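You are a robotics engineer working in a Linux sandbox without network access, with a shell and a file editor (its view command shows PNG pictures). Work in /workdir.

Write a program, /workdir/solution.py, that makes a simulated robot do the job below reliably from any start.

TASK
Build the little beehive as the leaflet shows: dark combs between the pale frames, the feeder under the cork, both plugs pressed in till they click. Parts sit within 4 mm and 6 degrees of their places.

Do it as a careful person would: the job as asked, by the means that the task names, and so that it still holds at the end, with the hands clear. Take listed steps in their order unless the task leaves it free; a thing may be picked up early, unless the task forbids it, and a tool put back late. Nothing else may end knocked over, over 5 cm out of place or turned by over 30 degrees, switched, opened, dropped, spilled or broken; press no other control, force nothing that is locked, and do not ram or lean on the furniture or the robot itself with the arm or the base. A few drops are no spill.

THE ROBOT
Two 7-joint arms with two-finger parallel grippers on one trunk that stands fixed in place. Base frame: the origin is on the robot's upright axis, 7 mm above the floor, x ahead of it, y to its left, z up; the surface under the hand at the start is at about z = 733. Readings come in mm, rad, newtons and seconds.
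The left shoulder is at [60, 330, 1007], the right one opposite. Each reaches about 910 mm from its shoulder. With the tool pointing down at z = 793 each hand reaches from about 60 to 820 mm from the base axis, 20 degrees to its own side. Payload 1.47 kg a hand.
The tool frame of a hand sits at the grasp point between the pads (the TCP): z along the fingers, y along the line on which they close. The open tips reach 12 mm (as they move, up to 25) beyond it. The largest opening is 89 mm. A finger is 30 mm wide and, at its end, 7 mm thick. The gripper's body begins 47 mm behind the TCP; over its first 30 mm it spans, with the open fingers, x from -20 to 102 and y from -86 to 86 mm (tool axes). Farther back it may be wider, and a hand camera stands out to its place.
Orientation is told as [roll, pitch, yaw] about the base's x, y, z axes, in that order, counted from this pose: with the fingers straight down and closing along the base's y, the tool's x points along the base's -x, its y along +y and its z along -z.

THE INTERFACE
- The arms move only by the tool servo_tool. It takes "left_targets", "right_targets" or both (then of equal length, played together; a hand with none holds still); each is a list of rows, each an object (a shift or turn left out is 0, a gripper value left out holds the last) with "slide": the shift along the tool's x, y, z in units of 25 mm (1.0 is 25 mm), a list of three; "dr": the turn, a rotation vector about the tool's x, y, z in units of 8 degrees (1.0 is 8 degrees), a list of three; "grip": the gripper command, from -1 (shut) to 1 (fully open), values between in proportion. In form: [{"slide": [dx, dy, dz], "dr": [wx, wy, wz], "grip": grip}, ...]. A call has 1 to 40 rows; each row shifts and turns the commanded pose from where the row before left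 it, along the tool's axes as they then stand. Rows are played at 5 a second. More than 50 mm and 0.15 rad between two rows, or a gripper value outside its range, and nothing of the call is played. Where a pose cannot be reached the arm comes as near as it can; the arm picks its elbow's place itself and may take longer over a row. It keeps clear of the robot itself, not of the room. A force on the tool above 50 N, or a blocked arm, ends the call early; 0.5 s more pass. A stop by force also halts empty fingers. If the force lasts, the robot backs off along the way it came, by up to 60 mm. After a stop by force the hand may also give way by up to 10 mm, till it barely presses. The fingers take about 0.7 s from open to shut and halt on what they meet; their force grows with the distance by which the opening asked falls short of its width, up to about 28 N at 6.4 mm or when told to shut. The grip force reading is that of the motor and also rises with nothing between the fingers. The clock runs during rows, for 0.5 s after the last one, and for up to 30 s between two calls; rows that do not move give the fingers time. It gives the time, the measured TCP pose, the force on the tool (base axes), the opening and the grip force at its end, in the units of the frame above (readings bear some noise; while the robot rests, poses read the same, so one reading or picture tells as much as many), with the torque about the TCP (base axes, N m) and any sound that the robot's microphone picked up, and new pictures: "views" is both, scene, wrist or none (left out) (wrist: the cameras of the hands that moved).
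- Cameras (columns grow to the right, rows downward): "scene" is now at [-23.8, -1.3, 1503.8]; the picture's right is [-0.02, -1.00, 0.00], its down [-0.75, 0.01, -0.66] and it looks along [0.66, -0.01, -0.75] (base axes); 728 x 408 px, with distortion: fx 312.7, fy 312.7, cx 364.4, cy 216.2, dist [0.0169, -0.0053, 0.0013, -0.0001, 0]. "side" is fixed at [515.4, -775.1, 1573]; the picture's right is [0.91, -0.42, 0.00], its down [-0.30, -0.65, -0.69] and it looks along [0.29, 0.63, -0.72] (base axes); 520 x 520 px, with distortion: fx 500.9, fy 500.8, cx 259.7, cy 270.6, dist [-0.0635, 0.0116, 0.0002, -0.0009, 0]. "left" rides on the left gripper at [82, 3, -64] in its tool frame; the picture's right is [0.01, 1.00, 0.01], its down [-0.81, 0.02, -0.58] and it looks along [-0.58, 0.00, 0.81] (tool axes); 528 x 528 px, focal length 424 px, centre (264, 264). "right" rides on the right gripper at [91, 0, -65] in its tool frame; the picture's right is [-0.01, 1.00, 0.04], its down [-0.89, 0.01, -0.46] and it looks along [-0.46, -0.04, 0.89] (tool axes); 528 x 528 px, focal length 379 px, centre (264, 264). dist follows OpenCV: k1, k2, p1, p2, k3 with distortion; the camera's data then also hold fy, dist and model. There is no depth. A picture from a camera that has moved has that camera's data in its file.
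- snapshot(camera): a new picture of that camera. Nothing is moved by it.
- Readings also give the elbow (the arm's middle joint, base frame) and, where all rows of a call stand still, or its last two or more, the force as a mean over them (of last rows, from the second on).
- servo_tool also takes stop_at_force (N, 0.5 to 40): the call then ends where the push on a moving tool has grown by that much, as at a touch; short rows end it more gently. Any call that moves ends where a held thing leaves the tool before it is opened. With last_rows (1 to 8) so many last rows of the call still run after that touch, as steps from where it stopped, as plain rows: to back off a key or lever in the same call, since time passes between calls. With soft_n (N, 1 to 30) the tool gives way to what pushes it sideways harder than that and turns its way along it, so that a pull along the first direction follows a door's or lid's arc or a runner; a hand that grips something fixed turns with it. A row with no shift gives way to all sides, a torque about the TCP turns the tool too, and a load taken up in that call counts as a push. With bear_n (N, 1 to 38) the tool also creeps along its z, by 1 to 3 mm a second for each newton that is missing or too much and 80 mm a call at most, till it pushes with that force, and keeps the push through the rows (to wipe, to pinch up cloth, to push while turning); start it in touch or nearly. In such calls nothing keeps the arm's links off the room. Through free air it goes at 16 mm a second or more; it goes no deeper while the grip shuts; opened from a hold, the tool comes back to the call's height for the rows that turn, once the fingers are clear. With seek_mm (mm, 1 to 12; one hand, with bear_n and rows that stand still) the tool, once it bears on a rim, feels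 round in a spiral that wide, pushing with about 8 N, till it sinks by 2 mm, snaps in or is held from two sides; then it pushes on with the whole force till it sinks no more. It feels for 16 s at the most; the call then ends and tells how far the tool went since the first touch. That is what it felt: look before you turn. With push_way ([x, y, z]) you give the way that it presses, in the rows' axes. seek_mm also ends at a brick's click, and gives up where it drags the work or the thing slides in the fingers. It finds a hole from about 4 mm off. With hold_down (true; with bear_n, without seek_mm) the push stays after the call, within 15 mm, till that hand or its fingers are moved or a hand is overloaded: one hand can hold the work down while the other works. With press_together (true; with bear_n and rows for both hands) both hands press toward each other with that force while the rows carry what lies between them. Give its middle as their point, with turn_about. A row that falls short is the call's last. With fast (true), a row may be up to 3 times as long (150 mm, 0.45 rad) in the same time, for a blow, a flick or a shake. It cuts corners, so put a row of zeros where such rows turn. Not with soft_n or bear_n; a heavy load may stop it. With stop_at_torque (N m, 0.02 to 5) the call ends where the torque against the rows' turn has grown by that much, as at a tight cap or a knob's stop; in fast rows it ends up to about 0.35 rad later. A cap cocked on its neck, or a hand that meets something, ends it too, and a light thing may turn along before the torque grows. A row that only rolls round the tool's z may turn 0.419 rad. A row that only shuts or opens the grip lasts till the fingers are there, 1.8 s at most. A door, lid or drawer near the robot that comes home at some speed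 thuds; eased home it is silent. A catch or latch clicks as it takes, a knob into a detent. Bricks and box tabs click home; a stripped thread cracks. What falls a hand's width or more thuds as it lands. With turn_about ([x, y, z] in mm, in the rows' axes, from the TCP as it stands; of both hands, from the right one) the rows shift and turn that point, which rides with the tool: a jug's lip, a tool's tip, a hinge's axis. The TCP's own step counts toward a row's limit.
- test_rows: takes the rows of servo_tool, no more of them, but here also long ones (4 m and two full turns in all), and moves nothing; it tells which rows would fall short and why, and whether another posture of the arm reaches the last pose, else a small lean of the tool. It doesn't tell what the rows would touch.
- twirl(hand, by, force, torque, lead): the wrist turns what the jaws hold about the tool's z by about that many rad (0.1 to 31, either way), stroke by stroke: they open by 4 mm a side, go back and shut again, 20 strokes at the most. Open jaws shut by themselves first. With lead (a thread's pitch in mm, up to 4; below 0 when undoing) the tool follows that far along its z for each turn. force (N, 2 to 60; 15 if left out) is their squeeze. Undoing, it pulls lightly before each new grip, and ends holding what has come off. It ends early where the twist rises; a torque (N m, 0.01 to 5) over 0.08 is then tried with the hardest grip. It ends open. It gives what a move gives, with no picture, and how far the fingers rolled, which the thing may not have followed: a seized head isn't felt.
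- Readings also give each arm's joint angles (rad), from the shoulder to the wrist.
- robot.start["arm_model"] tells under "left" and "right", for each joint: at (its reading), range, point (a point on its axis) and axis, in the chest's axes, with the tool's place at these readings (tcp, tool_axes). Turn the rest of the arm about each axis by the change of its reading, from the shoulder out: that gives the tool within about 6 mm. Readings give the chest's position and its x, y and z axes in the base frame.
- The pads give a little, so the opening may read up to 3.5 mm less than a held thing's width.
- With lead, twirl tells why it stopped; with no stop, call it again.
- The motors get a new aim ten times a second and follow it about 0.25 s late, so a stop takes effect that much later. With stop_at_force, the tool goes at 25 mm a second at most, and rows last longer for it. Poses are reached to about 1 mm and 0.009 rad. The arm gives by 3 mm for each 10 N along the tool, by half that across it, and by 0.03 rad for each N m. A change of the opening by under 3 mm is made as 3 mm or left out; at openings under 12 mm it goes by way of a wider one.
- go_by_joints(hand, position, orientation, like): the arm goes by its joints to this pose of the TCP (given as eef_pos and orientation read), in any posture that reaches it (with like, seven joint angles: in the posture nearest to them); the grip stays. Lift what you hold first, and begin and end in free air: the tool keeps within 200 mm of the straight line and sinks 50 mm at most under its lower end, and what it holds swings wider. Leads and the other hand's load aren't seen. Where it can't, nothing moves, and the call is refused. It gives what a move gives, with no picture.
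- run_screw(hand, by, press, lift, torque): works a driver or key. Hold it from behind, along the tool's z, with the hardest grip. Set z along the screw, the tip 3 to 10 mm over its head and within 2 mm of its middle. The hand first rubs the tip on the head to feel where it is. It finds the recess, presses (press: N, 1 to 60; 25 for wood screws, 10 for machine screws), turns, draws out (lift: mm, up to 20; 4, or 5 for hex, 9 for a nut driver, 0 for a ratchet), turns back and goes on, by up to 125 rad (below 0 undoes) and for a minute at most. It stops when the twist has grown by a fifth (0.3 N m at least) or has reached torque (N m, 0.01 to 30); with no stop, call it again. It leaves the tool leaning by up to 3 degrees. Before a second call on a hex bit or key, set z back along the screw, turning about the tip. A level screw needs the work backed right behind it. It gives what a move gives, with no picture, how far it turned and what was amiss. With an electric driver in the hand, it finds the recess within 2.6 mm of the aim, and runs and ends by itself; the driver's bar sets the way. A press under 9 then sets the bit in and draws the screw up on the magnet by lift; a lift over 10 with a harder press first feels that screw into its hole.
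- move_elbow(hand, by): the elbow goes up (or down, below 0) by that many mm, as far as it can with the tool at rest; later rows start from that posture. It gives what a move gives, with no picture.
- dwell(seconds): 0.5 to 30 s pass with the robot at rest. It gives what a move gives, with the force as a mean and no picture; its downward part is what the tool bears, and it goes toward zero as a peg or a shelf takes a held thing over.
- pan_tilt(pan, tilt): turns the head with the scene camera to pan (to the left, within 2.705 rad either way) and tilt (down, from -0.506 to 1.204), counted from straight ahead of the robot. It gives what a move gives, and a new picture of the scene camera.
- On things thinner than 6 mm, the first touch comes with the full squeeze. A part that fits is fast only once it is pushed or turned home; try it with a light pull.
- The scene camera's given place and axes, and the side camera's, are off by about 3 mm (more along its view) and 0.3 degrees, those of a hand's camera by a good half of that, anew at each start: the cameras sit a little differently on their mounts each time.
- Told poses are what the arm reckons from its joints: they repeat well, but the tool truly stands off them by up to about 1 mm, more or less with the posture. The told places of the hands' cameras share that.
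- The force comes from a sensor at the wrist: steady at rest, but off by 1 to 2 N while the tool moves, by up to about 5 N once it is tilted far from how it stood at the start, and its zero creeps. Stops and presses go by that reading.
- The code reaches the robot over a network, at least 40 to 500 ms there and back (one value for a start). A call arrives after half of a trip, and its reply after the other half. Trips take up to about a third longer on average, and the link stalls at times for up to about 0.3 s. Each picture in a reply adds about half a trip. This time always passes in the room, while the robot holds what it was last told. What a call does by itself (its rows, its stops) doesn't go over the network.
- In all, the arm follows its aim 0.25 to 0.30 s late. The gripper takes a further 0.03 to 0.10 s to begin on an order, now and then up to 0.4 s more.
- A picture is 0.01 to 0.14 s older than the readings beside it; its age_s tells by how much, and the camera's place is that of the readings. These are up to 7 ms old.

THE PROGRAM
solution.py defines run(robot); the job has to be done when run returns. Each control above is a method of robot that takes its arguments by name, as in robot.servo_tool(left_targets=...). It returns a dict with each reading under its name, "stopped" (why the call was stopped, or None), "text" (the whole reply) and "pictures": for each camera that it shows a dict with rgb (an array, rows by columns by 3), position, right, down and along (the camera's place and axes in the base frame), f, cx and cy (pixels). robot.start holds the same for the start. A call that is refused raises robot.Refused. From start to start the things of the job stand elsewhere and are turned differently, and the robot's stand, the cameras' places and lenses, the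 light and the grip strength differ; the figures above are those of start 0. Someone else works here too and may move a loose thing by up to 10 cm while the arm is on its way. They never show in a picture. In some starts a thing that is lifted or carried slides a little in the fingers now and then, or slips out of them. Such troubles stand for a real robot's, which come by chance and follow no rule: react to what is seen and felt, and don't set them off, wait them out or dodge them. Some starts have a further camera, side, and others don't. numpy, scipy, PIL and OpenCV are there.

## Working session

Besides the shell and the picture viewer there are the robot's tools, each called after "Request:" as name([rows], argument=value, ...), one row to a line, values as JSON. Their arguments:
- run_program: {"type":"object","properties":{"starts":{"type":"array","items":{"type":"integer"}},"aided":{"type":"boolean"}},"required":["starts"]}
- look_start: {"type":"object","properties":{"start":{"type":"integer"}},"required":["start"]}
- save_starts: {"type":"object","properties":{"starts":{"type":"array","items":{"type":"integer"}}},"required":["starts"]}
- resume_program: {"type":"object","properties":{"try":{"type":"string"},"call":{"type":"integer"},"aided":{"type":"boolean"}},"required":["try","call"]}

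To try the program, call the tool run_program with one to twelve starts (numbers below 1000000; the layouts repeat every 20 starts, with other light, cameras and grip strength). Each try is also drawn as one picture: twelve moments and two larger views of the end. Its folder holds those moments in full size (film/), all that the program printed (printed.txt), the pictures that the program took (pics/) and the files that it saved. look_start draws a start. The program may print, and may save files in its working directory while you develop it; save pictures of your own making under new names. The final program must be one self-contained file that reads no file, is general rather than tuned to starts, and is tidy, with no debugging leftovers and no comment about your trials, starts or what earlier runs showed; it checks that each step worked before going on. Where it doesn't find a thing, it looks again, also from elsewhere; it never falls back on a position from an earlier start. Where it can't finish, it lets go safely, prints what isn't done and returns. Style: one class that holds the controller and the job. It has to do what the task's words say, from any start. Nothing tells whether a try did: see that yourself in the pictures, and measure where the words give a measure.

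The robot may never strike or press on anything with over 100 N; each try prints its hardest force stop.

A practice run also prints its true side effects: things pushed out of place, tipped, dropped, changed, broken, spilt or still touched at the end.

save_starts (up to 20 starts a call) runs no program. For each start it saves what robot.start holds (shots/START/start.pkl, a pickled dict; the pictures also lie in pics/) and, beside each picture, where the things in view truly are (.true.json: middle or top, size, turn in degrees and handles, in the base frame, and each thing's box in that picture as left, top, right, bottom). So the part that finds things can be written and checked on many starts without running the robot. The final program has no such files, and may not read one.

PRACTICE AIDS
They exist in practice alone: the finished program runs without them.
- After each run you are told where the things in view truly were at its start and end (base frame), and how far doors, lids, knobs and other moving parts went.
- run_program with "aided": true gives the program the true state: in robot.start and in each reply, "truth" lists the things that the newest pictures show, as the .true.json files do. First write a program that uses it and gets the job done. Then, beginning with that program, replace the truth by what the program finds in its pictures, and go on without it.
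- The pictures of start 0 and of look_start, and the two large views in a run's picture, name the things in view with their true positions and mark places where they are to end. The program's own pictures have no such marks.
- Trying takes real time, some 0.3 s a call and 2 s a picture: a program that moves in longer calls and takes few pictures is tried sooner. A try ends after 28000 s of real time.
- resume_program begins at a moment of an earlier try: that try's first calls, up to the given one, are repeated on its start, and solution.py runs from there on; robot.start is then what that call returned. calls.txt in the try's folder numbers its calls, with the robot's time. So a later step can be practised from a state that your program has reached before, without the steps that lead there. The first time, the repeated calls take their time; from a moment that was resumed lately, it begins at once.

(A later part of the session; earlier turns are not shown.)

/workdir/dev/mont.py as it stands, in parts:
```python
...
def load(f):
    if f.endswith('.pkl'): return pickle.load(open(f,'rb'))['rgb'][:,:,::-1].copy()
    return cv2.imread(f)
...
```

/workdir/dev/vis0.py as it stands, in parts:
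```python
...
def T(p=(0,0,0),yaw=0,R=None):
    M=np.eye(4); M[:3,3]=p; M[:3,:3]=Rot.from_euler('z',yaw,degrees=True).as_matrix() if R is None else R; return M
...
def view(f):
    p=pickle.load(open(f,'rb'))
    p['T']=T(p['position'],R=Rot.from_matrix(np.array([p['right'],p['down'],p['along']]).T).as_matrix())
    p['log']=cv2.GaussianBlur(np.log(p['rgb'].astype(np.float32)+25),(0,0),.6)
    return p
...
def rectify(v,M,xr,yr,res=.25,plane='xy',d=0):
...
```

Request:
run_program(starts=[40,41,42,43,44,45,46,47,48,49], aided=true)

```text
start 40: the program ran to its end; ended at 60 s after 35 calls; force stops 0; side effects: none; picture: runs/008_start40/film.png
truly, at the start (base frame, mm): hive floor middle [671.0, -22.0, 747.0], turned -78.0 degrees; yellow hive body middle [938.0, -317.0, 789.0], turned -149.0 degrees; pale wax frame middle [732.0, -404.0, 794.0], turned -81.0 degrees; dark comb frame middle [699.0, -194.0, 794.0], turned -81.0 degrees; dark comb frame middle [726.0, -362.0, 794.0], turned -81.0 degrees; dark comb frame middle [719.0, -320.0, 794.0], turned -81.0 degrees; pale wax frame middle [713.0, -278.0, 794.0], turned -81.0 degrees; green feeder middle [706.0, -236.0, 794.0], turned -81.0 degrees; crown board middle [854.0, 23.0, 742.0], turned -86.0 degrees; blue entrance slide middle [564.0, 221.0, 760.0], turned -81.0 degrees; zinc hive roof middle [747.0, 306.0, 765.0], turned -135.0 degrees; cork bung middle [501.0, 236.0, 742.0], turned 133.0 degrees; red cell plug middle [713.0, 137.0, 745.0], turned -71.0 degrees
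truly, at the end (base frame, mm): hive floor middle [671.0, -22.0, 747.0], turned -78.0 degrees; yellow hive body middle [938.0, -317.0, 789.0], turned -149.0 degrees; pale wax frame middle [732.0, -404.0, 794.0], turned -81.0 degrees; dark comb frame middle [699.0, -194.0, 794.0], turned -81.0 degrees; dark comb frame middle [726.0, -362.0, 794.0], turned -81.0 degrees; dark comb frame middle [719.0, -320.0, 794.0], turned -81.0 degrees; pale wax frame middle [713.0, -278.0, 794.0], turned -81.0 degrees; green feeder middle [706.0, -236.0, 794.0], turned -81.0 degrees; crown board middle [854.0, 23.0, 742.0], turned -86.0 degrees; blue entrance slide middle [564.0, 221.0, 760.0], turned -81.0 degrees; zinc hive roof middle [747.0, 306.0, 765.0], turned -135.0 degrees; cork bung middle [501.0, 236.0, 742.0], turned 133.0 degrees; red cell plug middle [713.0, 137.0, 745.0], turned -71.0 degrees

start 41: the program ran to its end; ended at 44 s after 35 calls; force stops 0; side effects: none; picture: runs/008_start41/film.png
truly, at the start (base frame, mm): hive floor middle [523.0, -25.0, 753.0], turned -176.0 degrees; yellow hive body middle [850.0, -353.0, 797.0], turned -145.0 degrees; pale wax frame middle [608.0, -388.0, 803.0], turned -91.0 degrees; dark comb frame middle [611.0, -162.0, 803.0], turned -91.0 degrees; dark comb frame middle [609.0, -343.0, 803.0], turned -91.0 degrees; dark comb frame middle [610.0, -298.0, 803.0], turned -91.0 degrees; pale wax frame middle [610.0, -253.0, 803.0], turned -91.0 degrees; green feeder middle [611.0, -208.0, 803.0], turned -91.0 degrees; crown board middle [776.0, 0.0, 748.0], turned -1.0 degrees; blue entrance slide middle [547.0, 260.0, 766.0], turned -91.0 degrees; zinc hive roof middle [734.0, 198.0, 771.0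], turned 180.0 degrees; cork bung middle [456.0, 196.0, 747.0], turned -130.0 degrees; red cell plug middle [578.0, 236.0, 750.0], turned -40.0 degrees
truly, at the end (base frame, mm): hive floor middle [523.0, -25.0, 753.0], turned -176.0 degrees; yellow hive body middle [850.0, -353.0, 797.0], turned -145.0 degrees; pale wax frame middle [608.0, -388.0, 803.0], turned -91.0 degrees; dark comb frame middle [611.0, -162.0, 803.0], turned -91.0 degrees; dark comb frame middle [609.0, -343.0, 803.0], turned -91.0 degrees; dark comb frame middle [610.0, -298.0, 803.0], turned -91.0 degrees; pale wax frame middle [610.0, -253.0, 803.0], turned -91.0 degrees; green feeder middle [611.0, -208.0, 803.0], turned -91.0 degrees; crown board middle [776.0, 0.0, 748.0], turned -1.0 degrees; blue entrance slide middle [547.0, 260.0, 766.0], turned -91.0 degrees; zinc hive roof middle [734.0, 198.0, 771.0], turned 180.0 degrees; cork bung middle [456.0, 196.0, 747.0], turned -130.0 degrees; red cell plug middle [578.0, 236.0, 750.0], turned -40.0 degrees

start 42: the program ran to its end; ended at 56 s after 35 calls; force stops 0; side effects: none; picture: runs/008_start42/film.png
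truly, at the start (base frame, mm): hive floor middle [551.0, 78.0, 755.0], turned -29.0 degrees; yellow hive body middle [871.0, -278.0, 797.0], turned 169.0 degrees; pale wax frame middle [660.0, -328.0, 803.0], turned -89.0 degrees; dark comb frame middle [656.0, -112.0, 803.0], turned -89.0 degrees; dark comb frame middle [659.0, -285.0, 803.0], turned -89.0 degrees; dark comb frame middle [658.0, -242.0, 803.0], turned -89.0 degrees; pale wax frame middle [658.0, -199.0, 803.0], turned -89.0 degrees; green feeder middle [657.0, -155.0, 803.0], turned -89.0 degrees; crown board middle [777.0, 58.0, 750.0], turned -107.0 degrees; blue entrance slide middle [579.0, 321.0, 768.0], turned -88.0 degrees; zinc hive roof middle [728.0, 374.0, 773.0], turned -79.0 degrees; cork bung middle [895.0, 265.0, 750.0], turned -81.0 degrees; red cell plug middle [539.0, 245.0, 753.0], turned 167.0 degrees
truly, at the end (base frame, mm): hive floor middle [551.0, 78.0, 755.0], turned -29.0 degrees; yellow hive body middle [871.0, -278.0, 797.0], turned 169.0 degrees; pale wax frame middle [660.0, -328.0, 803.0], turned -89.0 degrees; dark comb frame middle [656.0, -112.0, 803.0], turned -89.0 degrees; dark comb frame middle [659.0, -285.0, 803.0], turned -89.0 degrees; dark comb frame middle [658.0, -242.0, 803.0], turned -89.0 degrees; pale wax frame middle [658.0, -199.0, 803.0], turned -89.0 degrees; green feeder middle [657.0, -155.0, 803.0], turned -89.0 degrees; crown board middle [777.0, 58.0, 750.0], turned -107.0 degrees; blue entrance slide middle [579.0, 321.0, 768.0], turned -88.0 degrees; zinc hive roof middle [728.0, 374.0, 773.0], turned -79.0 degrees; cork bung middle [895.0, 265.0, 750.0], turned -81.0 degrees; red cell plug middle [539.0, 245.0, 753.0], turned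 167.0 degrees

start 43: the program ran to its end; ended at 45 s after 35 calls; force stops 0; side effects: none; picture: runs/008_start43/film.png
truly, at the start (base frame, mm): hive floor middle [546.0, -38.0, 756.0], turned 15.0 degrees; yellow hive body middle [863.0, -317.0, 798.0], turned 141.0 degrees; pale wax frame middle [589.0, -409.0, 804.0], turned -96.0 degrees; dark comb frame middle [612.0, -197.0, 804.0], turned -96.0 degrees; dark comb frame middle [593.0, -367.0, 804.0], turned -96.0 degrees; dark comb frame middle [598.0, -324.0, 804.0], turned -96.0 degrees; pale wax frame middle [603.0, -282.0, 804.0], turned -96.0 degrees; green feeder middle [607.0, -239.0, 804.0], turned -96.0 degrees; crown board middle [806.0, -31.0, 751.0], turned -97.0 degrees; blue entrance slide middle [588.0, 238.0, 769.0], turned -96.0 degrees; zinc hive roof middle [779.0, 280.0, 774.0], turned -77.0 degrees; cork bung middle [591.0, 166.0, 751.0], turned 7.0 degrees; red cell plug middle [594.0, 291.0, 756.0], turned -101.0 degrees
truly, at the end (base frame, mm): hive floor middle [546.0, -38.0, 756.0], turned 15.0 degrees; yellow hive body middle [863.0, -317.0, 798.0], turned 141.0 degrees; pale wax frame middle [589.0, -409.0, 804.0], turned -96.0 degrees; dark comb frame middle [612.0, -197.0, 804.0], turned -96.0 degrees; dark comb frame middle [593.0, -367.0, 804.0], turned -96.0 degrees; dark comb frame middle [598.0, -324.0, 804.0], turned -96.0 degrees; pale wax frame middle [603.0, -282.0, 804.0], turned -96.0 degrees; green feeder middle [607.0, -239.0, 804.0], turned -96.0 degrees; crown board middle [806.0, -31.0, 751.0], turned -97.0 degrees; blue entrance slide middle [588.0, 238.0, 769.0], turned -96.0 degrees; zinc hive roof middle [779.0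, 280.0, 774.0], turned -77.0 degrees; cork bung middle [591.0, 166.0, 751.0], turned 7.0 degrees; red cell plug middle [594.0, 291.0, 756.0], turned -101.0 degrees

start 44: the program ran to its end; ended at 42 s after 35 calls; force stops 0; side effects: none; picture: runs/008_start44/film.png
truly, at the start (base frame, mm): hive floor middle [549.0, 87.0, 748.0], turned -96.0 degrees; yellow hive body middle [908.0, -197.0, 791.0], turned 151.0 degrees; pale wax frame middle [636.0, -351.0, 797.0], turned -87.0 degrees; dark comb frame middle [624.0, -129.0, 797.0], turned -87.0 degrees; dark comb frame middle [633.0, -307.0, 797.0], turned -87.0 degrees; dark comb frame middle [631.0, -262.0, 797.0], turned -87.0 degrees; pale wax frame middle [629.0, -218.0, 797.0], turned -87.0 degrees; green feeder middle [626.0, -173.0, 797.0], turned -87.0 degrees; crown board middle [798.0, 108.0, 743.0], turned -86.0 degrees; blue entrance slide middle [530.0, 291.0, 761.0], turned -87.0 degrees; zinc hive roof middle [723.0, 428.0, 766.0], turned 83.0 degrees; cork bung middle [566.0, 466.0, 742.0], turned 12.0 degrees; red cell plug middle [459.0, 288.0, 745.0], turned 175.0 degrees
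truly, at the end (base frame, mm): hive floor middle [549.0, 87.0, 748.0], turned -96.0 degrees; yellow hive body middle [908.0, -197.0, 791.0], turned 151.0 degrees; pale wax frame middle [636.0, -351.0, 797.0], turned -87.0 degrees; dark comb frame middle [624.0, -129.0, 797.0], turned -87.0 degrees; dark comb frame middle [633.0, -307.0, 797.0], turned -87.0 degrees; dark comb frame middle [631.0, -262.0, 797.0], turned -87.0 degrees; pale wax frame middle [629.0, -218.0, 797.0], turned -87.0 degrees; green feeder middle [626.0, -173.0, 797.0], turned -87.0 degrees; crown board middle [798.0, 108.0, 743.0], turned -86.0 degrees; blue entrance slide middle [530.0, 291.0, 761.0], turned -87.0 degrees; zinc hive roof middle [723.0, 428.0, 766.0], turned 83.0 degrees; cork bung middle [566.0, 466.0, 742.0], turned 12.0 degrees; red cell plug middle [459.0, 288.0, 745.0], turned 175.0 degrees

start 45: the program ran to its end; ended at 50 s after 35 calls; force stops 0; side effects: none; picture: runs/008_start45/film.png
truly, at the start (base frame, mm): hive floor middle [593.0, -29.0, 744.0], turned -164.0 degrees; yellow hive body middle [916.0, -241.0, 786.0], turned 15.0 degrees; pale wax frame middle [700.0, -357.0, 791.0], turned -83.0 degrees; dark comb frame middle [675.0, -146.0, 791.0], turned -83.0 degrees; dark comb frame middle [695.0, -315.0, 791.0], turned -83.0 degrees; dark comb frame middle [690.0, -273.0, 791.0], turned -83.0 degrees; pale wax frame middle [685.0, -231.0, 791.0], turned -83.0 degrees; green feeder middle [680.0, -188.0, 791.0], turned -83.0 degrees; crown board middle [859.0, -26.0, 740.0], turned -87.0 degrees; blue entrance slide middle [556.0, 274.0, 757.0], turned -83.0 degrees; zinc hive roof middle [752.0, 338.0, 762.0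], turned 131.0 degrees; cork bung middle [420.0, 219.0, 739.0], turned -19.0 degrees; red cell plug middle [494.0, 192.0, 742.0], turned -160.0 degrees
truly, at the end (base frame, mm): hive floor middle [593.0, -29.0, 744.0], turned -164.0 degrees; yellow hive body middle [916.0, -241.0, 786.0], turned 15.0 degrees; pale wax frame middle [700.0, -357.0, 791.0], turned -83.0 degrees; dark comb frame middle [675.0, -146.0, 791.0], turned -83.0 degrees; dark comb frame middle [695.0, -315.0, 791.0], turned -83.0 degrees; dark comb frame middle [690.0, -273.0, 791.0], turned -83.0 degrees; pale wax frame middle [685.0, -231.0, 791.0], turned -83.0 degrees; green feeder middle [680.0, -188.0, 791.0], turned -83.0 degrees; crown board middle [859.0, -26.0, 740.0], turned -87.0 degrees; blue entrance slide middle [556.0, 274.0, 757.0], turned -83.0 degrees; zinc hive roof middle [752.0, 338.0, 762.0], turned 131.0 degrees; cork bung middle [420.0, 219.0, 739.0], turned -19.0 degrees; red cell plug middle [494.0, 192.0, 742.0], turned -160.0 degrees

start 46: the program ran to its end; ended at 47 s after 35 calls; force stops 0; side effects: none; picture: runs/008_start46/film.png
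truly, at the start (base frame, mm): hive floor middle [493.0, 142.0, 752.0], turned 77.0 degrees; yellow hive body middle [924.0, -177.0, 796.0], turned -68.0 degrees; pale wax frame middle [617.0, -301.0, 802.0], turned -90.0 degrees; dark comb frame middle [615.0, -74.0, 802.0], turned -90.0 degrees; dark comb frame middle [617.0, -255.0, 802.0], turned -90.0 degrees; dark comb frame middle [616.0, -210.0, 802.0], turned -90.0 degrees; pale wax frame middle [616.0, -165.0, 802.0], turned -90.0 degrees; green feeder middle [616.0, -119.0, 802.0], turned -90.0 degrees; crown board middle [727.0, 107.0, 747.0], turned -120.0 degrees; blue entrance slide middle [542.0, 347.0, 765.0], turned -90.0 degrees; zinc hive roof middle [718.0, 509.0, 770.0], turned 79.0 degrees; cork bung middle [488.0, 505.0, 746.0], turned -121.0 degrees; red cell plug middle [574.0, 398.0, 749.0], turned -3.0 degrees
truly, at the end (base frame, mm): hive floor middle [493.0, 142.0, 752.0], turned 77.0 degrees; yellow hive body middle [924.0, -177.0, 796.0], turned -68.0 degrees; pale wax frame middle [617.0, -301.0, 802.0], turned -90.0 degrees; dark comb frame middle [615.0, -74.0, 802.0], turned -90.0 degrees; dark comb frame middle [617.0, -255.0, 802.0], turned -90.0 degrees; dark comb frame middle [616.0, -210.0, 802.0], turned -90.0 degrees; pale wax frame middle [616.0, -165.0, 802.0], turned -90.0 degrees; green feeder middle [616.0, -119.0, 802.0], turned -90.0 degrees; crown board middle [727.0, 107.0, 747.0], turned -120.0 degrees; blue entrance slide middle [542.0, 347.0, 765.0], turned -90.0 degrees; zinc hive roof middle [718.0, 509.0, 770.0], turned 79.0 degrees; cork bung middle [488.0, 505.0, 746.0], turned -121.0 degrees; red cell plug middle [574.0, 398.0, 749.0], turned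 -3.0 degrees

start 47: the program ran to its end; ended at 47 s after 35 calls; force stops 0; side effects: none; picture: runs/008_start47/film.png
truly, at the start (base frame, mm): hive floor middle [475.0, 62.0, 754.0], turned 153.0 degrees; yellow hive body middle [919.0, -298.0, 797.0], turned -65.0 degrees; pale wax frame middle [692.0, -348.0, 803.0], turned -84.0 degrees; dark comb frame middle [669.0, -130.0, 803.0], turned -84.0 degrees; dark comb frame middle [687.0, -304.0, 803.0], turned -84.0 degrees; dark comb frame middle [683.0, -261.0, 803.0], turned -84.0 degrees; pale wax frame middle [678.0, -217.0, 803.0], turned -84.0 degrees; green feeder middle [674.0, -174.0, 803.0], turned -84.0 degrees; crown board middle [749.0, 129.0, 749.0], turned 58.0 degrees; blue entrance slide middle [556.0, 282.0, 767.0], turned -84.0 degrees; zinc hive roof middle [699.0, 436.0, 772.0], turned 11.0 degrees; cork bung middle [427.0, 246.0, 749.0], turned -90.0 degrees; red cell plug middle [623.0, 291.0, 752.0], turned -125.0 degrees
truly, at the end (base frame, mm): hive floor middle [475.0, 62.0, 754.0], turned 153.0 degrees; yellow hive body middle [919.0, -298.0, 797.0], turned -65.0 degrees; pale wax frame middle [692.0, -348.0, 803.0], turned -84.0 degrees; dark comb frame middle [669.0, -130.0, 803.0], turned -84.0 degrees; dark comb frame middle [687.0, -304.0, 803.0], turned -84.0 degrees; dark comb frame middle [683.0, -261.0, 803.0], turned -84.0 degrees; pale wax frame middle [678.0, -217.0, 803.0], turned -84.0 degrees; green feeder middle [674.0, -174.0, 803.0], turned -84.0 degrees; crown board middle [749.0, 129.0, 749.0], turned 58.0 degrees; blue entrance slide middle [556.0, 282.0, 767.0], turned -84.0 degrees; zinc hive roof middle [699.0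, 436.0, 772.0], turned 11.0 degrees; cork bung middle [427.0, 246.0, 749.0], turned -90.0 degrees; red cell plug middle [623.0, 291.0, 752.0], turned -125.0 degrees

start 48: the program ran to its end; ended at 59 s after 35 calls; force stops 0; side effects: none; picture: runs/008_start48/film.png
truly, at the start (base frame, mm): hive floor middle [629.0, -81.0, 754.0], turned -28.0 degrees; yellow hive body middle [897.0, -364.0, 797.0], turned 90.0 degrees; pale wax frame middle [727.0, -456.0, 803.0], turned -88.0 degrees; dark comb frame middle [721.0, -237.0, 803.0], turned -88.0 degrees; dark comb frame middle [726.0, -412.0, 803.0], turned -88.0 degrees; dark comb frame middle [725.0, -369.0, 803.0], turned -88.0 degrees; pale wax frame middle [724.0, -325.0, 803.0], turned -88.0 degrees; green feeder middle [722.0, -281.0, 803.0], turned -88.0 degrees; crown board middle [880.0, -113.0, 750.0], turned -80.0 degrees; blue entrance slide middle [640.0, 187.0, 768.0], turned -88.0 degrees; zinc hive roof middle [820.0, 271.0, 773.0], turned 67.0 degrees; cork bung middle [566.0, 168.0, 749.0], turned -18.0 degrees; red cell plug middle [656.0, 95.0, 752.0], turned 16.0 degrees
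truly, at the end (base frame, mm): hive floor middle [629.0, -81.0, 754.0], turned -28.0 degrees; yellow hive body middle [897.0, -364.0, 797.0], turned 90.0 degrees; pale wax frame middle [727.0, -456.0, 803.0], turned -88.0 degrees; dark comb frame middle [721.0, -237.0, 803.0], turned -88.0 degrees; dark comb frame middle [726.0, -412.0, 803.0], turned -88.0 degrees; dark comb frame middle [725.0, -369.0, 803.0], turned -88.0 degrees; pale wax frame middle [724.0, -325.0, 803.0], turned -88.0 degrees; green feeder middle [722.0, -281.0, 803.0], turned -88.0 degrees; crown board middle [880.0, -113.0, 750.0], turned -80.0 degrees; blue entrance slide middle [640.0, 187.0, 768.0], turned -88.0 degrees; zinc hive roof middle [820.0, 271.0, 773.0], turned 67.0 degrees; cork bung middle [566.0, 168.0, 749.0], turned -18.0 degrees; red cell plug middle [656.0, 95.0, 752.0], turned 16.0 degrees

start 49: the program ran to its end; ended at 58 s after 35 calls; force stops 0; side effects: none; picture: runs/008_start49/film.png
truly, at the start (base frame, mm): hive floor middle [596.0, 50.0, 755.0], turned -177.0 degrees; yellow hive body middle [883.0, -218.0, 798.0], turned -101.0 degrees; pale wax frame middle [698.0, -328.0, 804.0], turned -85.0 degrees; dark comb frame middle [679.0, -106.0, 804.0], turned -85.0 degrees; dark comb frame middle [694.0, -284.0, 804.0], turned -85.0 degrees; dark comb frame middle [690.0, -239.0, 804.0], turned -85.0 degrees; pale wax frame middle [687.0, -195.0, 804.0], turned -85.0 degrees; green feeder middle [683.0, -151.0, 804.0], turned -85.0 degrees; crown board middle [819.0, 74.0, 750.0], turned -85.0 degrees; blue entrance slide middle [574.0, 305.0, 768.0], turned -85.0 degrees; zinc hive roof middle [753.0, 401.0, 773.0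], turned -6.0 degrees; cork bung middle [540.0, 198.0, 749.0], turned 82.0 degrees; red cell plug middle [569.0, 364.0, 754.0], turned -85.0 degrees
truly, at the end (base frame, mm): hive floor middle [596.0, 50.0, 755.0], turned -177.0 degrees; yellow hive body middle [883.0, -218.0, 798.0], turned -101.0 degrees; pale wax frame middle [698.0, -328.0, 804.0], turned -85.0 degrees; dark comb frame middle [679.0, -106.0, 804.0], turned -85.0 degrees; dark comb frame middle [694.0, -284.0, 804.0], turned -85.0 degrees; dark comb frame middle [690.0, -239.0, 804.0], turned -85.0 degrees; pale wax frame middle [687.0, -195.0, 804.0], turned -85.0 degrees; green feeder middle [683.0, -151.0, 804.0], turned -85.0 degrees; crown board middle [819.0, 74.0, 750.0], turned -85.0 degrees; blue entrance slide middle [574.0, 305.0, 768.0], turned -85.0 degrees; zinc hive roof middle [753.0, 401.0, 773.0], turned -6.0 degrees; cork bung middle [540.0, 198.0, 749.0], turned 82.0 degrees; red cell plug middle [569.0, 364.0, 754.0], turned -85.0 degrees
```

```bash
cd /workdir; cat runs/*start4?/printed.txt | cut -c1-200; ls -d runs/*
```

```text
runs/002_start1
runs/003_start12
runs/004_start12
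runs/006_start12
runs/007_start12
runs/008_start40
runs/008_start41
runs/008_start42
runs/008_start43
runs/008_start44
runs/008_start45
runs/008_start46
runs/008_start47
runs/008_start48
runs/008_start49
```

```bash
cd /workdir; cp solution.py dev/survey_prog.py
```

```text
(no output)
```

Request:
run_program(starts=[50,51,52,53,54,55,56,57,58,59], aided=true)

```text
start 50: the program ran to its end; ended at 45 s after 35 calls; force stops 0; side effects: none; picture: runs/009_start50/film.png
truly, at the start (base frame, mm): hive floor middle [529.0, 32.0, 760.0], turned -112.0 degrees; yellow hive body middle [832.0, -346.0, 803.0], turned -23.0 degrees; pale wax frame middle [587.0, -418.0, 808.0], turned -96.0 degrees; dark comb frame middle [610.0, -200.0, 808.0], turned -96.0 degrees; dark comb frame middle [592.0, -375.0, 808.0], turned -96.0 degrees; dark comb frame middle [597.0, -331.0, 808.0], turned -96.0 degrees; pale wax frame middle [601.0, -288.0, 808.0], turned -96.0 degrees; green feeder middle [606.0, -244.0, 808.0], turned -96.0 degrees; crown board middle [723.0, 5.0, 755.0], turned -105.0 degrees; blue entrance slide middle [585.0, 231.0, 773.0], turned -96.0 degrees; zinc hive roof middle [769.0, 355.0, 778.0], turned 55.0 degrees; cork bung middle [365.0, 116.0, 754.0], turned 34.0 degrees; red cell plug middle [591.0, 284.0, 759.0], turned -96.0 degrees
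truly, at the end (base frame, mm): hive floor middle [529.0, 32.0, 760.0], turned -112.0 degrees; yellow hive body middle [832.0, -346.0, 803.0], turned -23.0 degrees; pale wax frame middle [587.0, -418.0, 808.0], turned -96.0 degrees; dark comb frame middle [610.0, -200.0, 808.0], turned -96.0 degrees; dark comb frame middle [592.0, -375.0, 808.0], turned -96.0 degrees; dark comb frame middle [597.0, -331.0, 808.0], turned -96.0 degrees; pale wax frame middle [601.0, -288.0, 808.0], turned -96.0 degrees; green feeder middle [606.0, -244.0, 808.0], turned -96.0 degrees; crown board middle [723.0, 5.0, 755.0], turned -105.0 degrees; blue entrance slide middle [585.0, 231.0, 773.0], turned -96.0 degrees; zinc hive roof middle [769.0, 355.0, 778.0], turned 55.0 degrees; cork bung middle [365.0, 116.0, 754.0], turned 34.0 degrees; red cell plug middle [591.0, 284.0, 759.0], turned -96.0 degrees

start 51: the program ran to its end; ended at 60 s after 35 calls; force stops 0; side effects: none; picture: runs/009_start51/film.png
truly, at the start (base frame, mm): hive floor middle [588.0, -40.0, 756.0], turned 53.0 degrees; yellow hive body middle [800.0, -522.0, 799.0], turned 135.0 degrees; pale wax frame middle [578.0, -470.0, 805.0], turned -101.0 degrees; dark comb frame middle [621.0, -252.0, 805.0], turned -101.0 degrees; dark comb frame middle [587.0, -426.0, 805.0], turned -101.0 degrees; dark comb frame middle [595.0, -383.0, 805.0], turned -101.0 degrees; pale wax frame middle [604.0, -339.0, 805.0], turned -101.0 degrees; green feeder middle [613.0, -296.0, 805.0], turned -101.0 degrees; crown board middle [826.0, -149.0, 751.0], turned -97.0 degrees; blue entrance slide middle [636.0, 181.0, 769.0], turned -101.0 degrees; zinc hive roof middle [869.0, 218.0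, 774.0], turned -104.0 degrees; cork bung middle [576.0, 181.0, 751.0], turned 169.0 degrees; red cell plug middle [689.0, 165.0, 754.0], turned 26.0 degrees
truly, at the end (base frame, mm): hive floor middle [588.0, -40.0, 756.0], turned 53.0 degrees; yellow hive body middle [800.0, -522.0, 799.0], turned 135.0 degrees; pale wax frame middle [578.0, -470.0, 805.0], turned -101.0 degrees; dark comb frame middle [621.0, -252.0, 805.0], turned -101.0 degrees; dark comb frame middle [587.0, -426.0, 805.0], turned -101.0 degrees; dark comb frame middle [595.0, -383.0, 805.0], turned -101.0 degrees; pale wax frame middle [604.0, -339.0, 805.0], turned -101.0 degrees; green feeder middle [613.0, -296.0, 805.0], turned -101.0 degrees; crown board middle [826.0, -149.0, 751.0], turned -97.0 degrees; blue entrance slide middle [636.0, 181.0, 769.0], turned -101.0 degrees; zinc hive roof middle [869.0, 218.0, 774.0], turned -104.0 degrees; cork bung middle [576.0, 181.0, 751.0], turned 169.0 degrees; red cell plug middle [689.0, 165.0, 754.0], turned 26.0 degrees

start 52: the program ran to its end; ended at 58 s after 35 calls; force stops 0; side effects: none; picture: runs/009_start52/film.png
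truly, at the start (base frame, mm): hive floor middle [563.0, 52.0, 747.0], turned 93.0 degrees; yellow hive body middle [874.0, -286.0, 791.0], turned 62.0 degrees; pale wax frame middle [645.0, -368.0, 797.0], turned -92.0 degrees; dark comb frame middle [652.0, -141.0, 797.0], turned -92.0 degrees; dark comb frame middle [647.0, -323.0, 797.0], turned -92.0 degrees; dark comb frame middle [648.0, -277.0, 797.0], turned -92.0 degrees; pale wax frame middle [649.0, -232.0, 797.0], turned -92.0 degrees; green feeder middle [651.0, -186.0, 797.0], turned -92.0 degrees; crown board middle [818.0, 50.0, 742.0], turned 71.0 degrees; blue entrance slide middle [596.0, 282.0, 761.0], turned -92.0 degrees; zinc hive roof middle [775.0, 320.0, 766.0], turned -13.0 degrees; cork bung middle [414.0, 201.0, 741.0], turned -67.0 degrees; red cell plug middle [598.0, 337.0, 746.0], turned -92.0 degrees
truly, at the end (base frame, mm): hive floor middle [563.0, 52.0, 747.0], turned 93.0 degrees; yellow hive body middle [874.0, -286.0, 791.0], turned 62.0 degrees; pale wax frame middle [645.0, -368.0, 797.0], turned -92.0 degrees; dark comb frame middle [652.0, -141.0, 797.0], turned -92.0 degrees; dark comb frame middle [647.0, -323.0, 797.0], turned -92.0 degrees; dark comb frame middle [648.0, -277.0, 797.0], turned -92.0 degrees; pale wax frame middle [649.0, -232.0, 797.0], turned -92.0 degrees; green feeder middle [651.0, -186.0, 797.0], turned -92.0 degrees; crown board middle [818.0, 50.0, 742.0], turned 71.0 degrees; blue entrance slide middle [596.0, 282.0, 761.0], turned -92.0 degrees; zinc hive roof middle [775.0, 320.0, 766.0], turned -13.0 degrees; cork bung middle [414.0, 201.0, 741.0], turned -67.0 degrees; red cell plug middle [598.0, 337.0, 746.0], turned -92.0 degrees

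start 53: the program ran to its end; ended at 47 s after 35 calls; force stops 0; side effects: none; picture: runs/009_start53/film.png
truly, at the start (base frame, mm): hive floor middle [481.0, -39.0, 748.0], turned 95.0 degrees; yellow hive body middle [811.0, -411.0, 792.0], turned -76.0 degrees; pale wax frame middle [605.0, -430.0, 798.0], turned -97.0 degrees; dark comb frame middle [631.0, -204.0, 798.0], turned -97.0 degrees; dark comb frame middle [610.0, -385.0, 798.0], turned -97.0 degrees; dark comb frame middle [615.0, -339.0, 798.0], turned -97.0 degrees; pale wax frame middle [621.0, -294.0, 798.0], turned -97.0 degrees; green feeder middle [626.0, -249.0, 798.0], turned -97.0 degrees; crown board middle [709.0, -46.0, 743.0], turned -174.0 degrees; blue entrance slide middle [611.0, 222.0, 762.0], turned -97.0 degrees; zinc hive roof middle [815.0, 368.0, 767.0], turned 180.0 degrees; cork bung middle [517.0, 160.0, 742.0], turned 24.0 degrees; red cell plug middle [624.0, 156.0, 745.0], turned -14.0 degrees
truly, at the end (base frame, mm): hive floor middle [481.0, -39.0, 748.0], turned 95.0 degrees; yellow hive body middle [811.0, -411.0, 792.0], turned -76.0 degrees; pale wax frame middle [605.0, -430.0, 798.0], turned -97.0 degrees; dark comb frame middle [631.0, -204.0, 798.0], turned -97.0 degrees; dark comb frame middle [610.0, -385.0, 798.0], turned -97.0 degrees; dark comb frame middle [615.0, -339.0, 798.0], turned -97.0 degrees; pale wax frame middle [621.0, -294.0, 798.0], turned -97.0 degrees; green feeder middle [626.0, -249.0, 798.0], turned -97.0 degrees; crown board middle [709.0, -46.0, 743.0], turned -174.0 degrees; blue entrance slide middle [611.0, 222.0, 762.0], turned -97.0 degrees; zinc hive roof middle [815.0, 368.0, 767.0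], turned 180.0 degrees; cork bung middle [517.0, 160.0, 742.0], turned 24.0 degrees; red cell plug middle [624.0, 156.0, 745.0], turned -14.0 degrees

start 54: the program ran to its end; ended at 42 s after 35 calls; force stops 0; side effects: none; picture: runs/009_start54/film.png
truly, at the start (base frame, mm): hive floor middle [572.0, 41.0, 748.0], turned 66.0 degrees; yellow hive body middle [891.0, -330.0, 793.0], turned -64.0 degrees; pale wax frame middle [602.0, -365.0, 799.0], turned -94.0 degrees; dark comb frame middle [620.0, -138.0, 799.0], turned -94.0 degrees; dark comb frame middle [606.0, -319.0, 799.0], turned -94.0 degrees; dark comb frame middle [609.0, -274.0, 799.0], turned -94.0 degrees; pale wax frame middle [613.0, -228.0, 799.0], turned -94.0 degrees; green feeder middle [616.0, -183.0, 799.0], turned -94.0 degrees; crown board middle [814.0, 45.0, 744.0], turned -96.0 degrees; blue entrance slide middle [582.0, 287.0, 762.0], turned -94.0 degrees; zinc hive roof middle [776.0, 319.0, 767.0], turned -99.0 degrees; cork bung middle [493.0, 452.0, 743.0], turned 31.0 degrees; red cell plug middle [517.0, 224.0, 746.0], turned -65.0 degrees
truly, at the end (base frame, mm): hive floor middle [572.0, 41.0, 748.0], turned 66.0 degrees; yellow hive body middle [891.0, -330.0, 793.0], turned -64.0 degrees; pale wax frame middle [602.0, -365.0, 799.0], turned -94.0 degrees; dark comb frame middle [620.0, -138.0, 799.0], turned -94.0 degrees; dark comb frame middle [606.0, -319.0, 799.0], turned -94.0 degrees; dark comb frame middle [609.0, -274.0, 799.0], turned -94.0 degrees; pale wax frame middle [613.0, -228.0, 799.0], turned -94.0 degrees; green feeder middle [616.0, -183.0, 799.0], turned -94.0 degrees; crown board middle [814.0, 45.0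, 744.0], turned -96.0 degrees; blue entrance slide middle [582.0, 287.0, 762.0], turned -94.0 degrees; zinc hive roof middle [776.0, 319.0, 767.0], turned -99.0 degrees; cork bung middle [493.0, 452.0, 743.0], turned 31.0 degrees; red cell plug middle [517.0, 224.0, 746.0], turned -65.0 degrees

start 55: the program ran to its end; ended at 52 s after 35 calls; force stops 0; side effects: none; picture: runs/009_start55/film.png
truly, at the start (base frame, mm): hive floor middle [544.0, -49.0, 761.0], turned 66.0 degrees; yellow hive body middle [861.0, -389.0, 804.0], turned 50.0 degrees; pale wax frame middle [592.0, -460.0, 810.0], turned -104.0 degrees; dark comb frame middle [645.0, -246.0, 810.0], turned -104.0 degrees; dark comb frame middle [603.0, -417.0, 810.0], turned -104.0 degrees; dark comb frame middle [614.0, -374.0, 810.0], turned -104.0 degrees; pale wax frame middle [624.0, -331.0, 810.0], turned -104.0 degrees; green feeder middle [635.0, -289.0, 810.0], turned -104.0 degrees; crown board middle [779.0, -98.0, 756.0], turned -102.0 degrees; blue entrance slide middle [679.0, 184.0, 774.0], turned -104.0 degrees; zinc hive roof middle [928.0, 288.0, 779.0], turned -78.0 degrees; cork bung middle [576.0, 139.0, 756.0], turned -136.0 degrees; red cell plug middle [633.0, 134.0, 758.0], turned -134.0 degrees
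truly, at the end (base frame, mm): hive floor middle [544.0, -49.0, 761.0], turned 66.0 degrees; yellow hive body middle [861.0, -389.0, 804.0], turned 50.0 degrees; pale wax frame middle [592.0, -460.0, 810.0], turned -104.0 degrees; dark comb frame middle [645.0, -246.0, 810.0], turned -104.0 degrees; dark comb frame middle [603.0, -417.0, 810.0], turned -104.0 degrees; dark comb frame middle [614.0, -374.0, 810.0], turned -104.0 degrees; pale wax frame middle [624.0, -331.0, 810.0], turned -104.0 degrees; green feeder middle [635.0, -289.0, 810.0], turned -104.0 degrees; crown board middle [779.0, -98.0, 756.0], turned -102.0 degrees; blue entrance slide middle [679.0, 184.0, 774.0], turned -104.0 degrees; zinc hive roof middle [928.0, 288.0, 779.0], turned -78.0 degrees; cork bung middle [576.0, 139.0, 756.0], turned -136.0 degrees; red cell plug middle [633.0, 134.0, 758.0], turned -134.0 degrees

start 56: the program ran to its end; ended at 63 s after 35 calls; force stops 0; side effects: none; picture: runs/009_start56/film.png
truly, at the start (base frame, mm): hive floor middle [634.0, -109.0, 745.0], turned 166.0 degrees; yellow hive body middle [889.0, -407.0, 788.0], turned 170.0 degrees; pale wax frame middle [622.0, -475.0, 794.0], turned -105.0 degrees; dark comb frame middle [678.0, -262.0, 794.0], turned -105.0 degrees; dark comb frame middle [633.0, -432.0, 794.0], turned -105.0 degrees; dark comb frame middle [644.0, -390.0, 794.0], turned -105.0 degrees; pale wax frame middle [655.0, -347.0, 794.0], turned -105.0 degrees; green feeder middle [667.0, -304.0, 794.0], turned -105.0 degrees; crown board middle [879.0, -128.0, 741.0], turned -109.0 degrees; blue entrance slide middle [717.0, 168.0, 759.0], turned -105.0 degrees; zinc hive roof middle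 [898.0, 206.0, 764.0], turned -113.0 degrees; cork bung middle [617.0, 62.0, 740.0], turned 84.0 degrees; red cell plug middle [694.0, 70.0, 743.0], turned 0.0 degrees
truly, at the end (base frame, mm): hive floor middle [634.0, -109.0, 745.0], turned 166.0 degrees; yellow hive body middle [889.0, -407.0, 788.0], turned 170.0 degrees; pale wax frame middle [622.0, -475.0, 794.0], turned -105.0 degrees; dark comb frame middle [678.0, -262.0, 794.0], turned -105.0 degrees; dark comb frame middle [633.0, -432.0, 794.0], turned -105.0 degrees; dark comb frame middle [644.0, -390.0, 794.0], turned -105.0 degrees; pale wax frame middle [655.0, -347.0, 794.0], turned -105.0 degrees; green feeder middle [667.0, -304.0, 794.0], turned -105.0 degrees; crown board middle [879.0, -128.0, 741.0], turned -109.0 degrees; blue entrance slide middle [717.0, 168.0, 759.0], turned -105.0 degrees; zinc hive roof middle [898.0, 206.0, 764.0], turned -113.0 degrees; cork bung middle [617.0, 62.0, 740.0], turned 84.0 degrees; red cell plug middle [694.0, 70.0, 743.0], turned 0.0 degrees

start 57: the program ran to its end; ended at 56 s after 35 calls; force stops 0; side effects: none; picture: runs/009_start57/film.png
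truly, at the start (base frame, mm): hive floor middle [580.0, 70.0, 763.0], turned -84.0 degrees; yellow hive body middle [922.0, -344.0, 805.0], turned -88.0 degrees; pale wax frame middle [712.0, -377.0, 810.0], turned -93.0 degrees; dark comb frame middle [724.0, -164.0, 810.0], turned -93.0 degrees; dark comb frame middle [715.0, -334.0, 810.0], turned -93.0 degrees; dark comb frame middle [717.0, -292.0, 810.0], turned -93.0 degrees; pale wax frame middle [720.0, -249.0, 810.0], turned -93.0 degrees; green feeder middle [722.0, -207.0, 810.0], turned -93.0 degrees; crown board middle [822.0, 146.0, 758.0], turned -177.0 degrees; blue entrance slide middle [679.0, 270.0, 776.0], turned -93.0 degrees; zinc hive roof middle [885.0, 394.0, 781.0], turned 111.0 degrees; cork bung middle [719.0, 382.0, 761.0], turned -141.0 degrees; red cell plug middle [714.0, 306.0, 761.0], turned -97.0 degrees
truly, at the end (base frame, mm): hive floor middle [580.0, 70.0, 763.0], turned -84.0 degrees; yellow hive body middle [922.0, -344.0, 805.0], turned -88.0 degrees; pale wax frame middle [712.0, -377.0, 810.0], turned -93.0 degrees; dark comb frame middle [724.0, -164.0, 810.0], turned -93.0 degrees; dark comb frame middle [715.0, -334.0, 810.0], turned -93.0 degrees; dark comb frame middle [717.0, -292.0, 810.0], turned -93.0 degrees; pale wax frame middle [720.0, -249.0, 810.0], turned -93.0 degrees; green feeder middle [722.0, -207.0, 810.0], turned -93.0 degrees; crown board middle [822.0, 146.0, 758.0], turned -177.0 degrees; blue entrance slide middle [679.0, 270.0, 776.0], turned -93.0 degrees; zinc hive roof middle [885.0, 394.0, 781.0], turned 111.0 degrees; cork bung middle [719.0, 382.0, 761.0], turned -141.0 degrees; red cell plug middle [714.0, 306.0, 761.0], turned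 -97.0 degrees

start 58: the program ran to its end; ended at 45 s after 35 calls; force stops 0; side effects: none; picture: runs/009_start58/film.png
truly, at the start (base frame, mm): hive floor middle [597.0, 89.0, 750.0], turned 38.0 degrees; yellow hive body middle [910.0, -223.0, 792.0], turned -70.0 degrees; pale wax frame middle [720.0, -332.0, 797.0], turned -85.0 degrees; dark comb frame middle [703.0, -117.0, 797.0], turned -85.0 degrees; dark comb frame middle [717.0, -289.0, 797.0], turned -85.0 degrees; dark comb frame middle [713.0, -246.0, 797.0], turned -85.0 degrees; pale wax frame middle [710.0, -203.0, 797.0], turned -85.0 degrees; green feeder middle [706.0, -160.0, 797.0], turned -85.0 degrees; crown board middle [810.0, 173.0, 745.0], turned -67.0 degrees; blue entrance slide middle [599.0, 305.0, 763.0], turned -85.0 degrees; zinc hive roof middle [760.0, 448.0, 768.0], turned -99.0 degrees; cork bung middle [587.0, 493.0, 745.0], turned -82.0 degrees; red cell plug middle [639.0, 290.0, 747.0], turned -38.0 degrees
truly, at the end (base frame, mm): hive floor middle [597.0, 89.0, 750.0], turned 38.0 degrees; yellow hive body middle [910.0, -223.0, 792.0], turned -70.0 degrees; pale wax frame middle [720.0, -332.0, 797.0], turned -85.0 degrees; dark comb frame middle [703.0, -117.0, 797.0], turned -85.0 degrees; dark comb frame middle [717.0, -289.0, 797.0], turned -85.0 degrees; dark comb frame middle [713.0, -246.0, 797.0], turned -85.0 degrees; pale wax frame middle [710.0, -203.0, 797.0], turned -85.0 degrees; green feeder middle [706.0, -160.0, 797.0], turned -85.0 degrees; crown board middle [810.0, 173.0, 745.0], turned -67.0 degrees; blue entrance slide middle [599.0, 305.0, 763.0], turned -85.0 degrees; zinc hive roof middle [760.0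, 448.0, 768.0], turned -99.0 degrees; cork bung middle [587.0, 493.0, 745.0], turned -82.0 degrees; red cell plug middle [639.0, 290.0, 747.0], turned -38.0 degrees

start 59: the program ran to its end; ended at 52 s after 35 calls; force stops 0; side effects: none; picture: runs/009_start59/film.png
truly, at the start (base frame, mm): hive floor middle [419.0, 25.0, 765.0], turned 5.0 degrees; yellow hive body middle [875.0, -361.0, 809.0], turned -159.0 degrees; pale wax frame middle [599.0, -416.0, 815.0], turned -93.0 degrees; dark comb frame middle [610.0, -188.0, 815.0], turned -93.0 degrees; dark comb frame middle [601.0, -371.0, 815.0], turned -93.0 degrees; dark comb frame middle [603.0, -325.0, 815.0], turned -93.0 degrees; pale wax frame middle [606.0, -279.0, 815.0], turned -93.0 degrees; green feeder middle [608.0, -234.0, 815.0], turned -93.0 degrees; crown board middle [713.0, -29.0, 760.0], turned 117.0 degrees; blue entrance slide middle [536.0, 233.0, 779.0], turned -93.0 degrees; zinc hive roof middle [751.0, 303.0, 783.0], turned 13.0 degrees; cork bung middle [454.0, 303.0, 759.0], turned 166.0 degrees; red cell plug middle [612.0, 175.0, 762.0], turned 91.0 degrees
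truly, at the end (base frame, mm): hive floor middle [419.0, 25.0, 765.0], turned 5.0 degrees; yellow hive body middle [875.0, -361.0, 809.0], turned -159.0 degrees; pale wax frame middle [599.0, -416.0, 815.0], turned -93.0 degrees; dark comb frame middle [610.0, -188.0, 815.0], turned -93.0 degrees; dark comb frame middle [601.0, -371.0, 815.0], turned -93.0 degrees; dark comb frame middle [603.0, -325.0, 815.0], turned -93.0 degrees; pale wax frame middle [606.0, -279.0, 815.0], turned -93.0 degrees; green feeder middle [608.0, -234.0, 815.0], turned -93.0 degrees; crown board middle [713.0, -29.0, 760.0], turned 117.0 degrees; blue entrance slide middle [536.0, 233.0, 779.0], turned -93.0 degrees; zinc hive roof middle [751.0, 303.0, 783.0], turned 13.0 degrees; cork bung middle [454.0, 303.0, 759.0], turned 166.0 degrees; red cell plug middle [612.0, 175.0, 762.0], turned 91.0 degrees
```

```bash
cd /workdir; cat > dev/t.py <<'E'
import sys; sys.path.insert(0,'dev')
from vis0 import *; from mont import mont
p=pickle.load(open('dev/meas.pkl','rb'))
def V(n,h):
    v=view('runs/'+n+'.pkl'); v['T']=v['T']@T([p[h+c] for c in 'xyz'],R=Rot.from_rotvec([p[h+c] for c in 'abc'],degrees=True).as_matrix()); return v
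S=T([p['sx'],p['sy'],p['z']],p['sa'])
a=np.vstack([rectify(V(n,'L'),S,(-125,50),(-30,30),.33,d=14) for n in('006_start12/hold2','007_start12/slide0')])
K=T([p['kx'],p['ky'],p['z']],p['ka'])
b=rectify(V('006_start12/rack5','R'),K,(-150,150),(-15,130),.5,'xz',d=-77)
c=rectify(V('007_start12/red1','R'),T([413.5,201,p['z']],25),(-25,25),(-15,35),.2,'xz',d=0)
cv2.imwrite('v/a.png',np.hstack([cv2.copyMakeBorder(i,0,366-i.shape[0],0,5,0) for i in (a,b,c)]))
E
python3 dev/t.py
```

```text
(no output)
```

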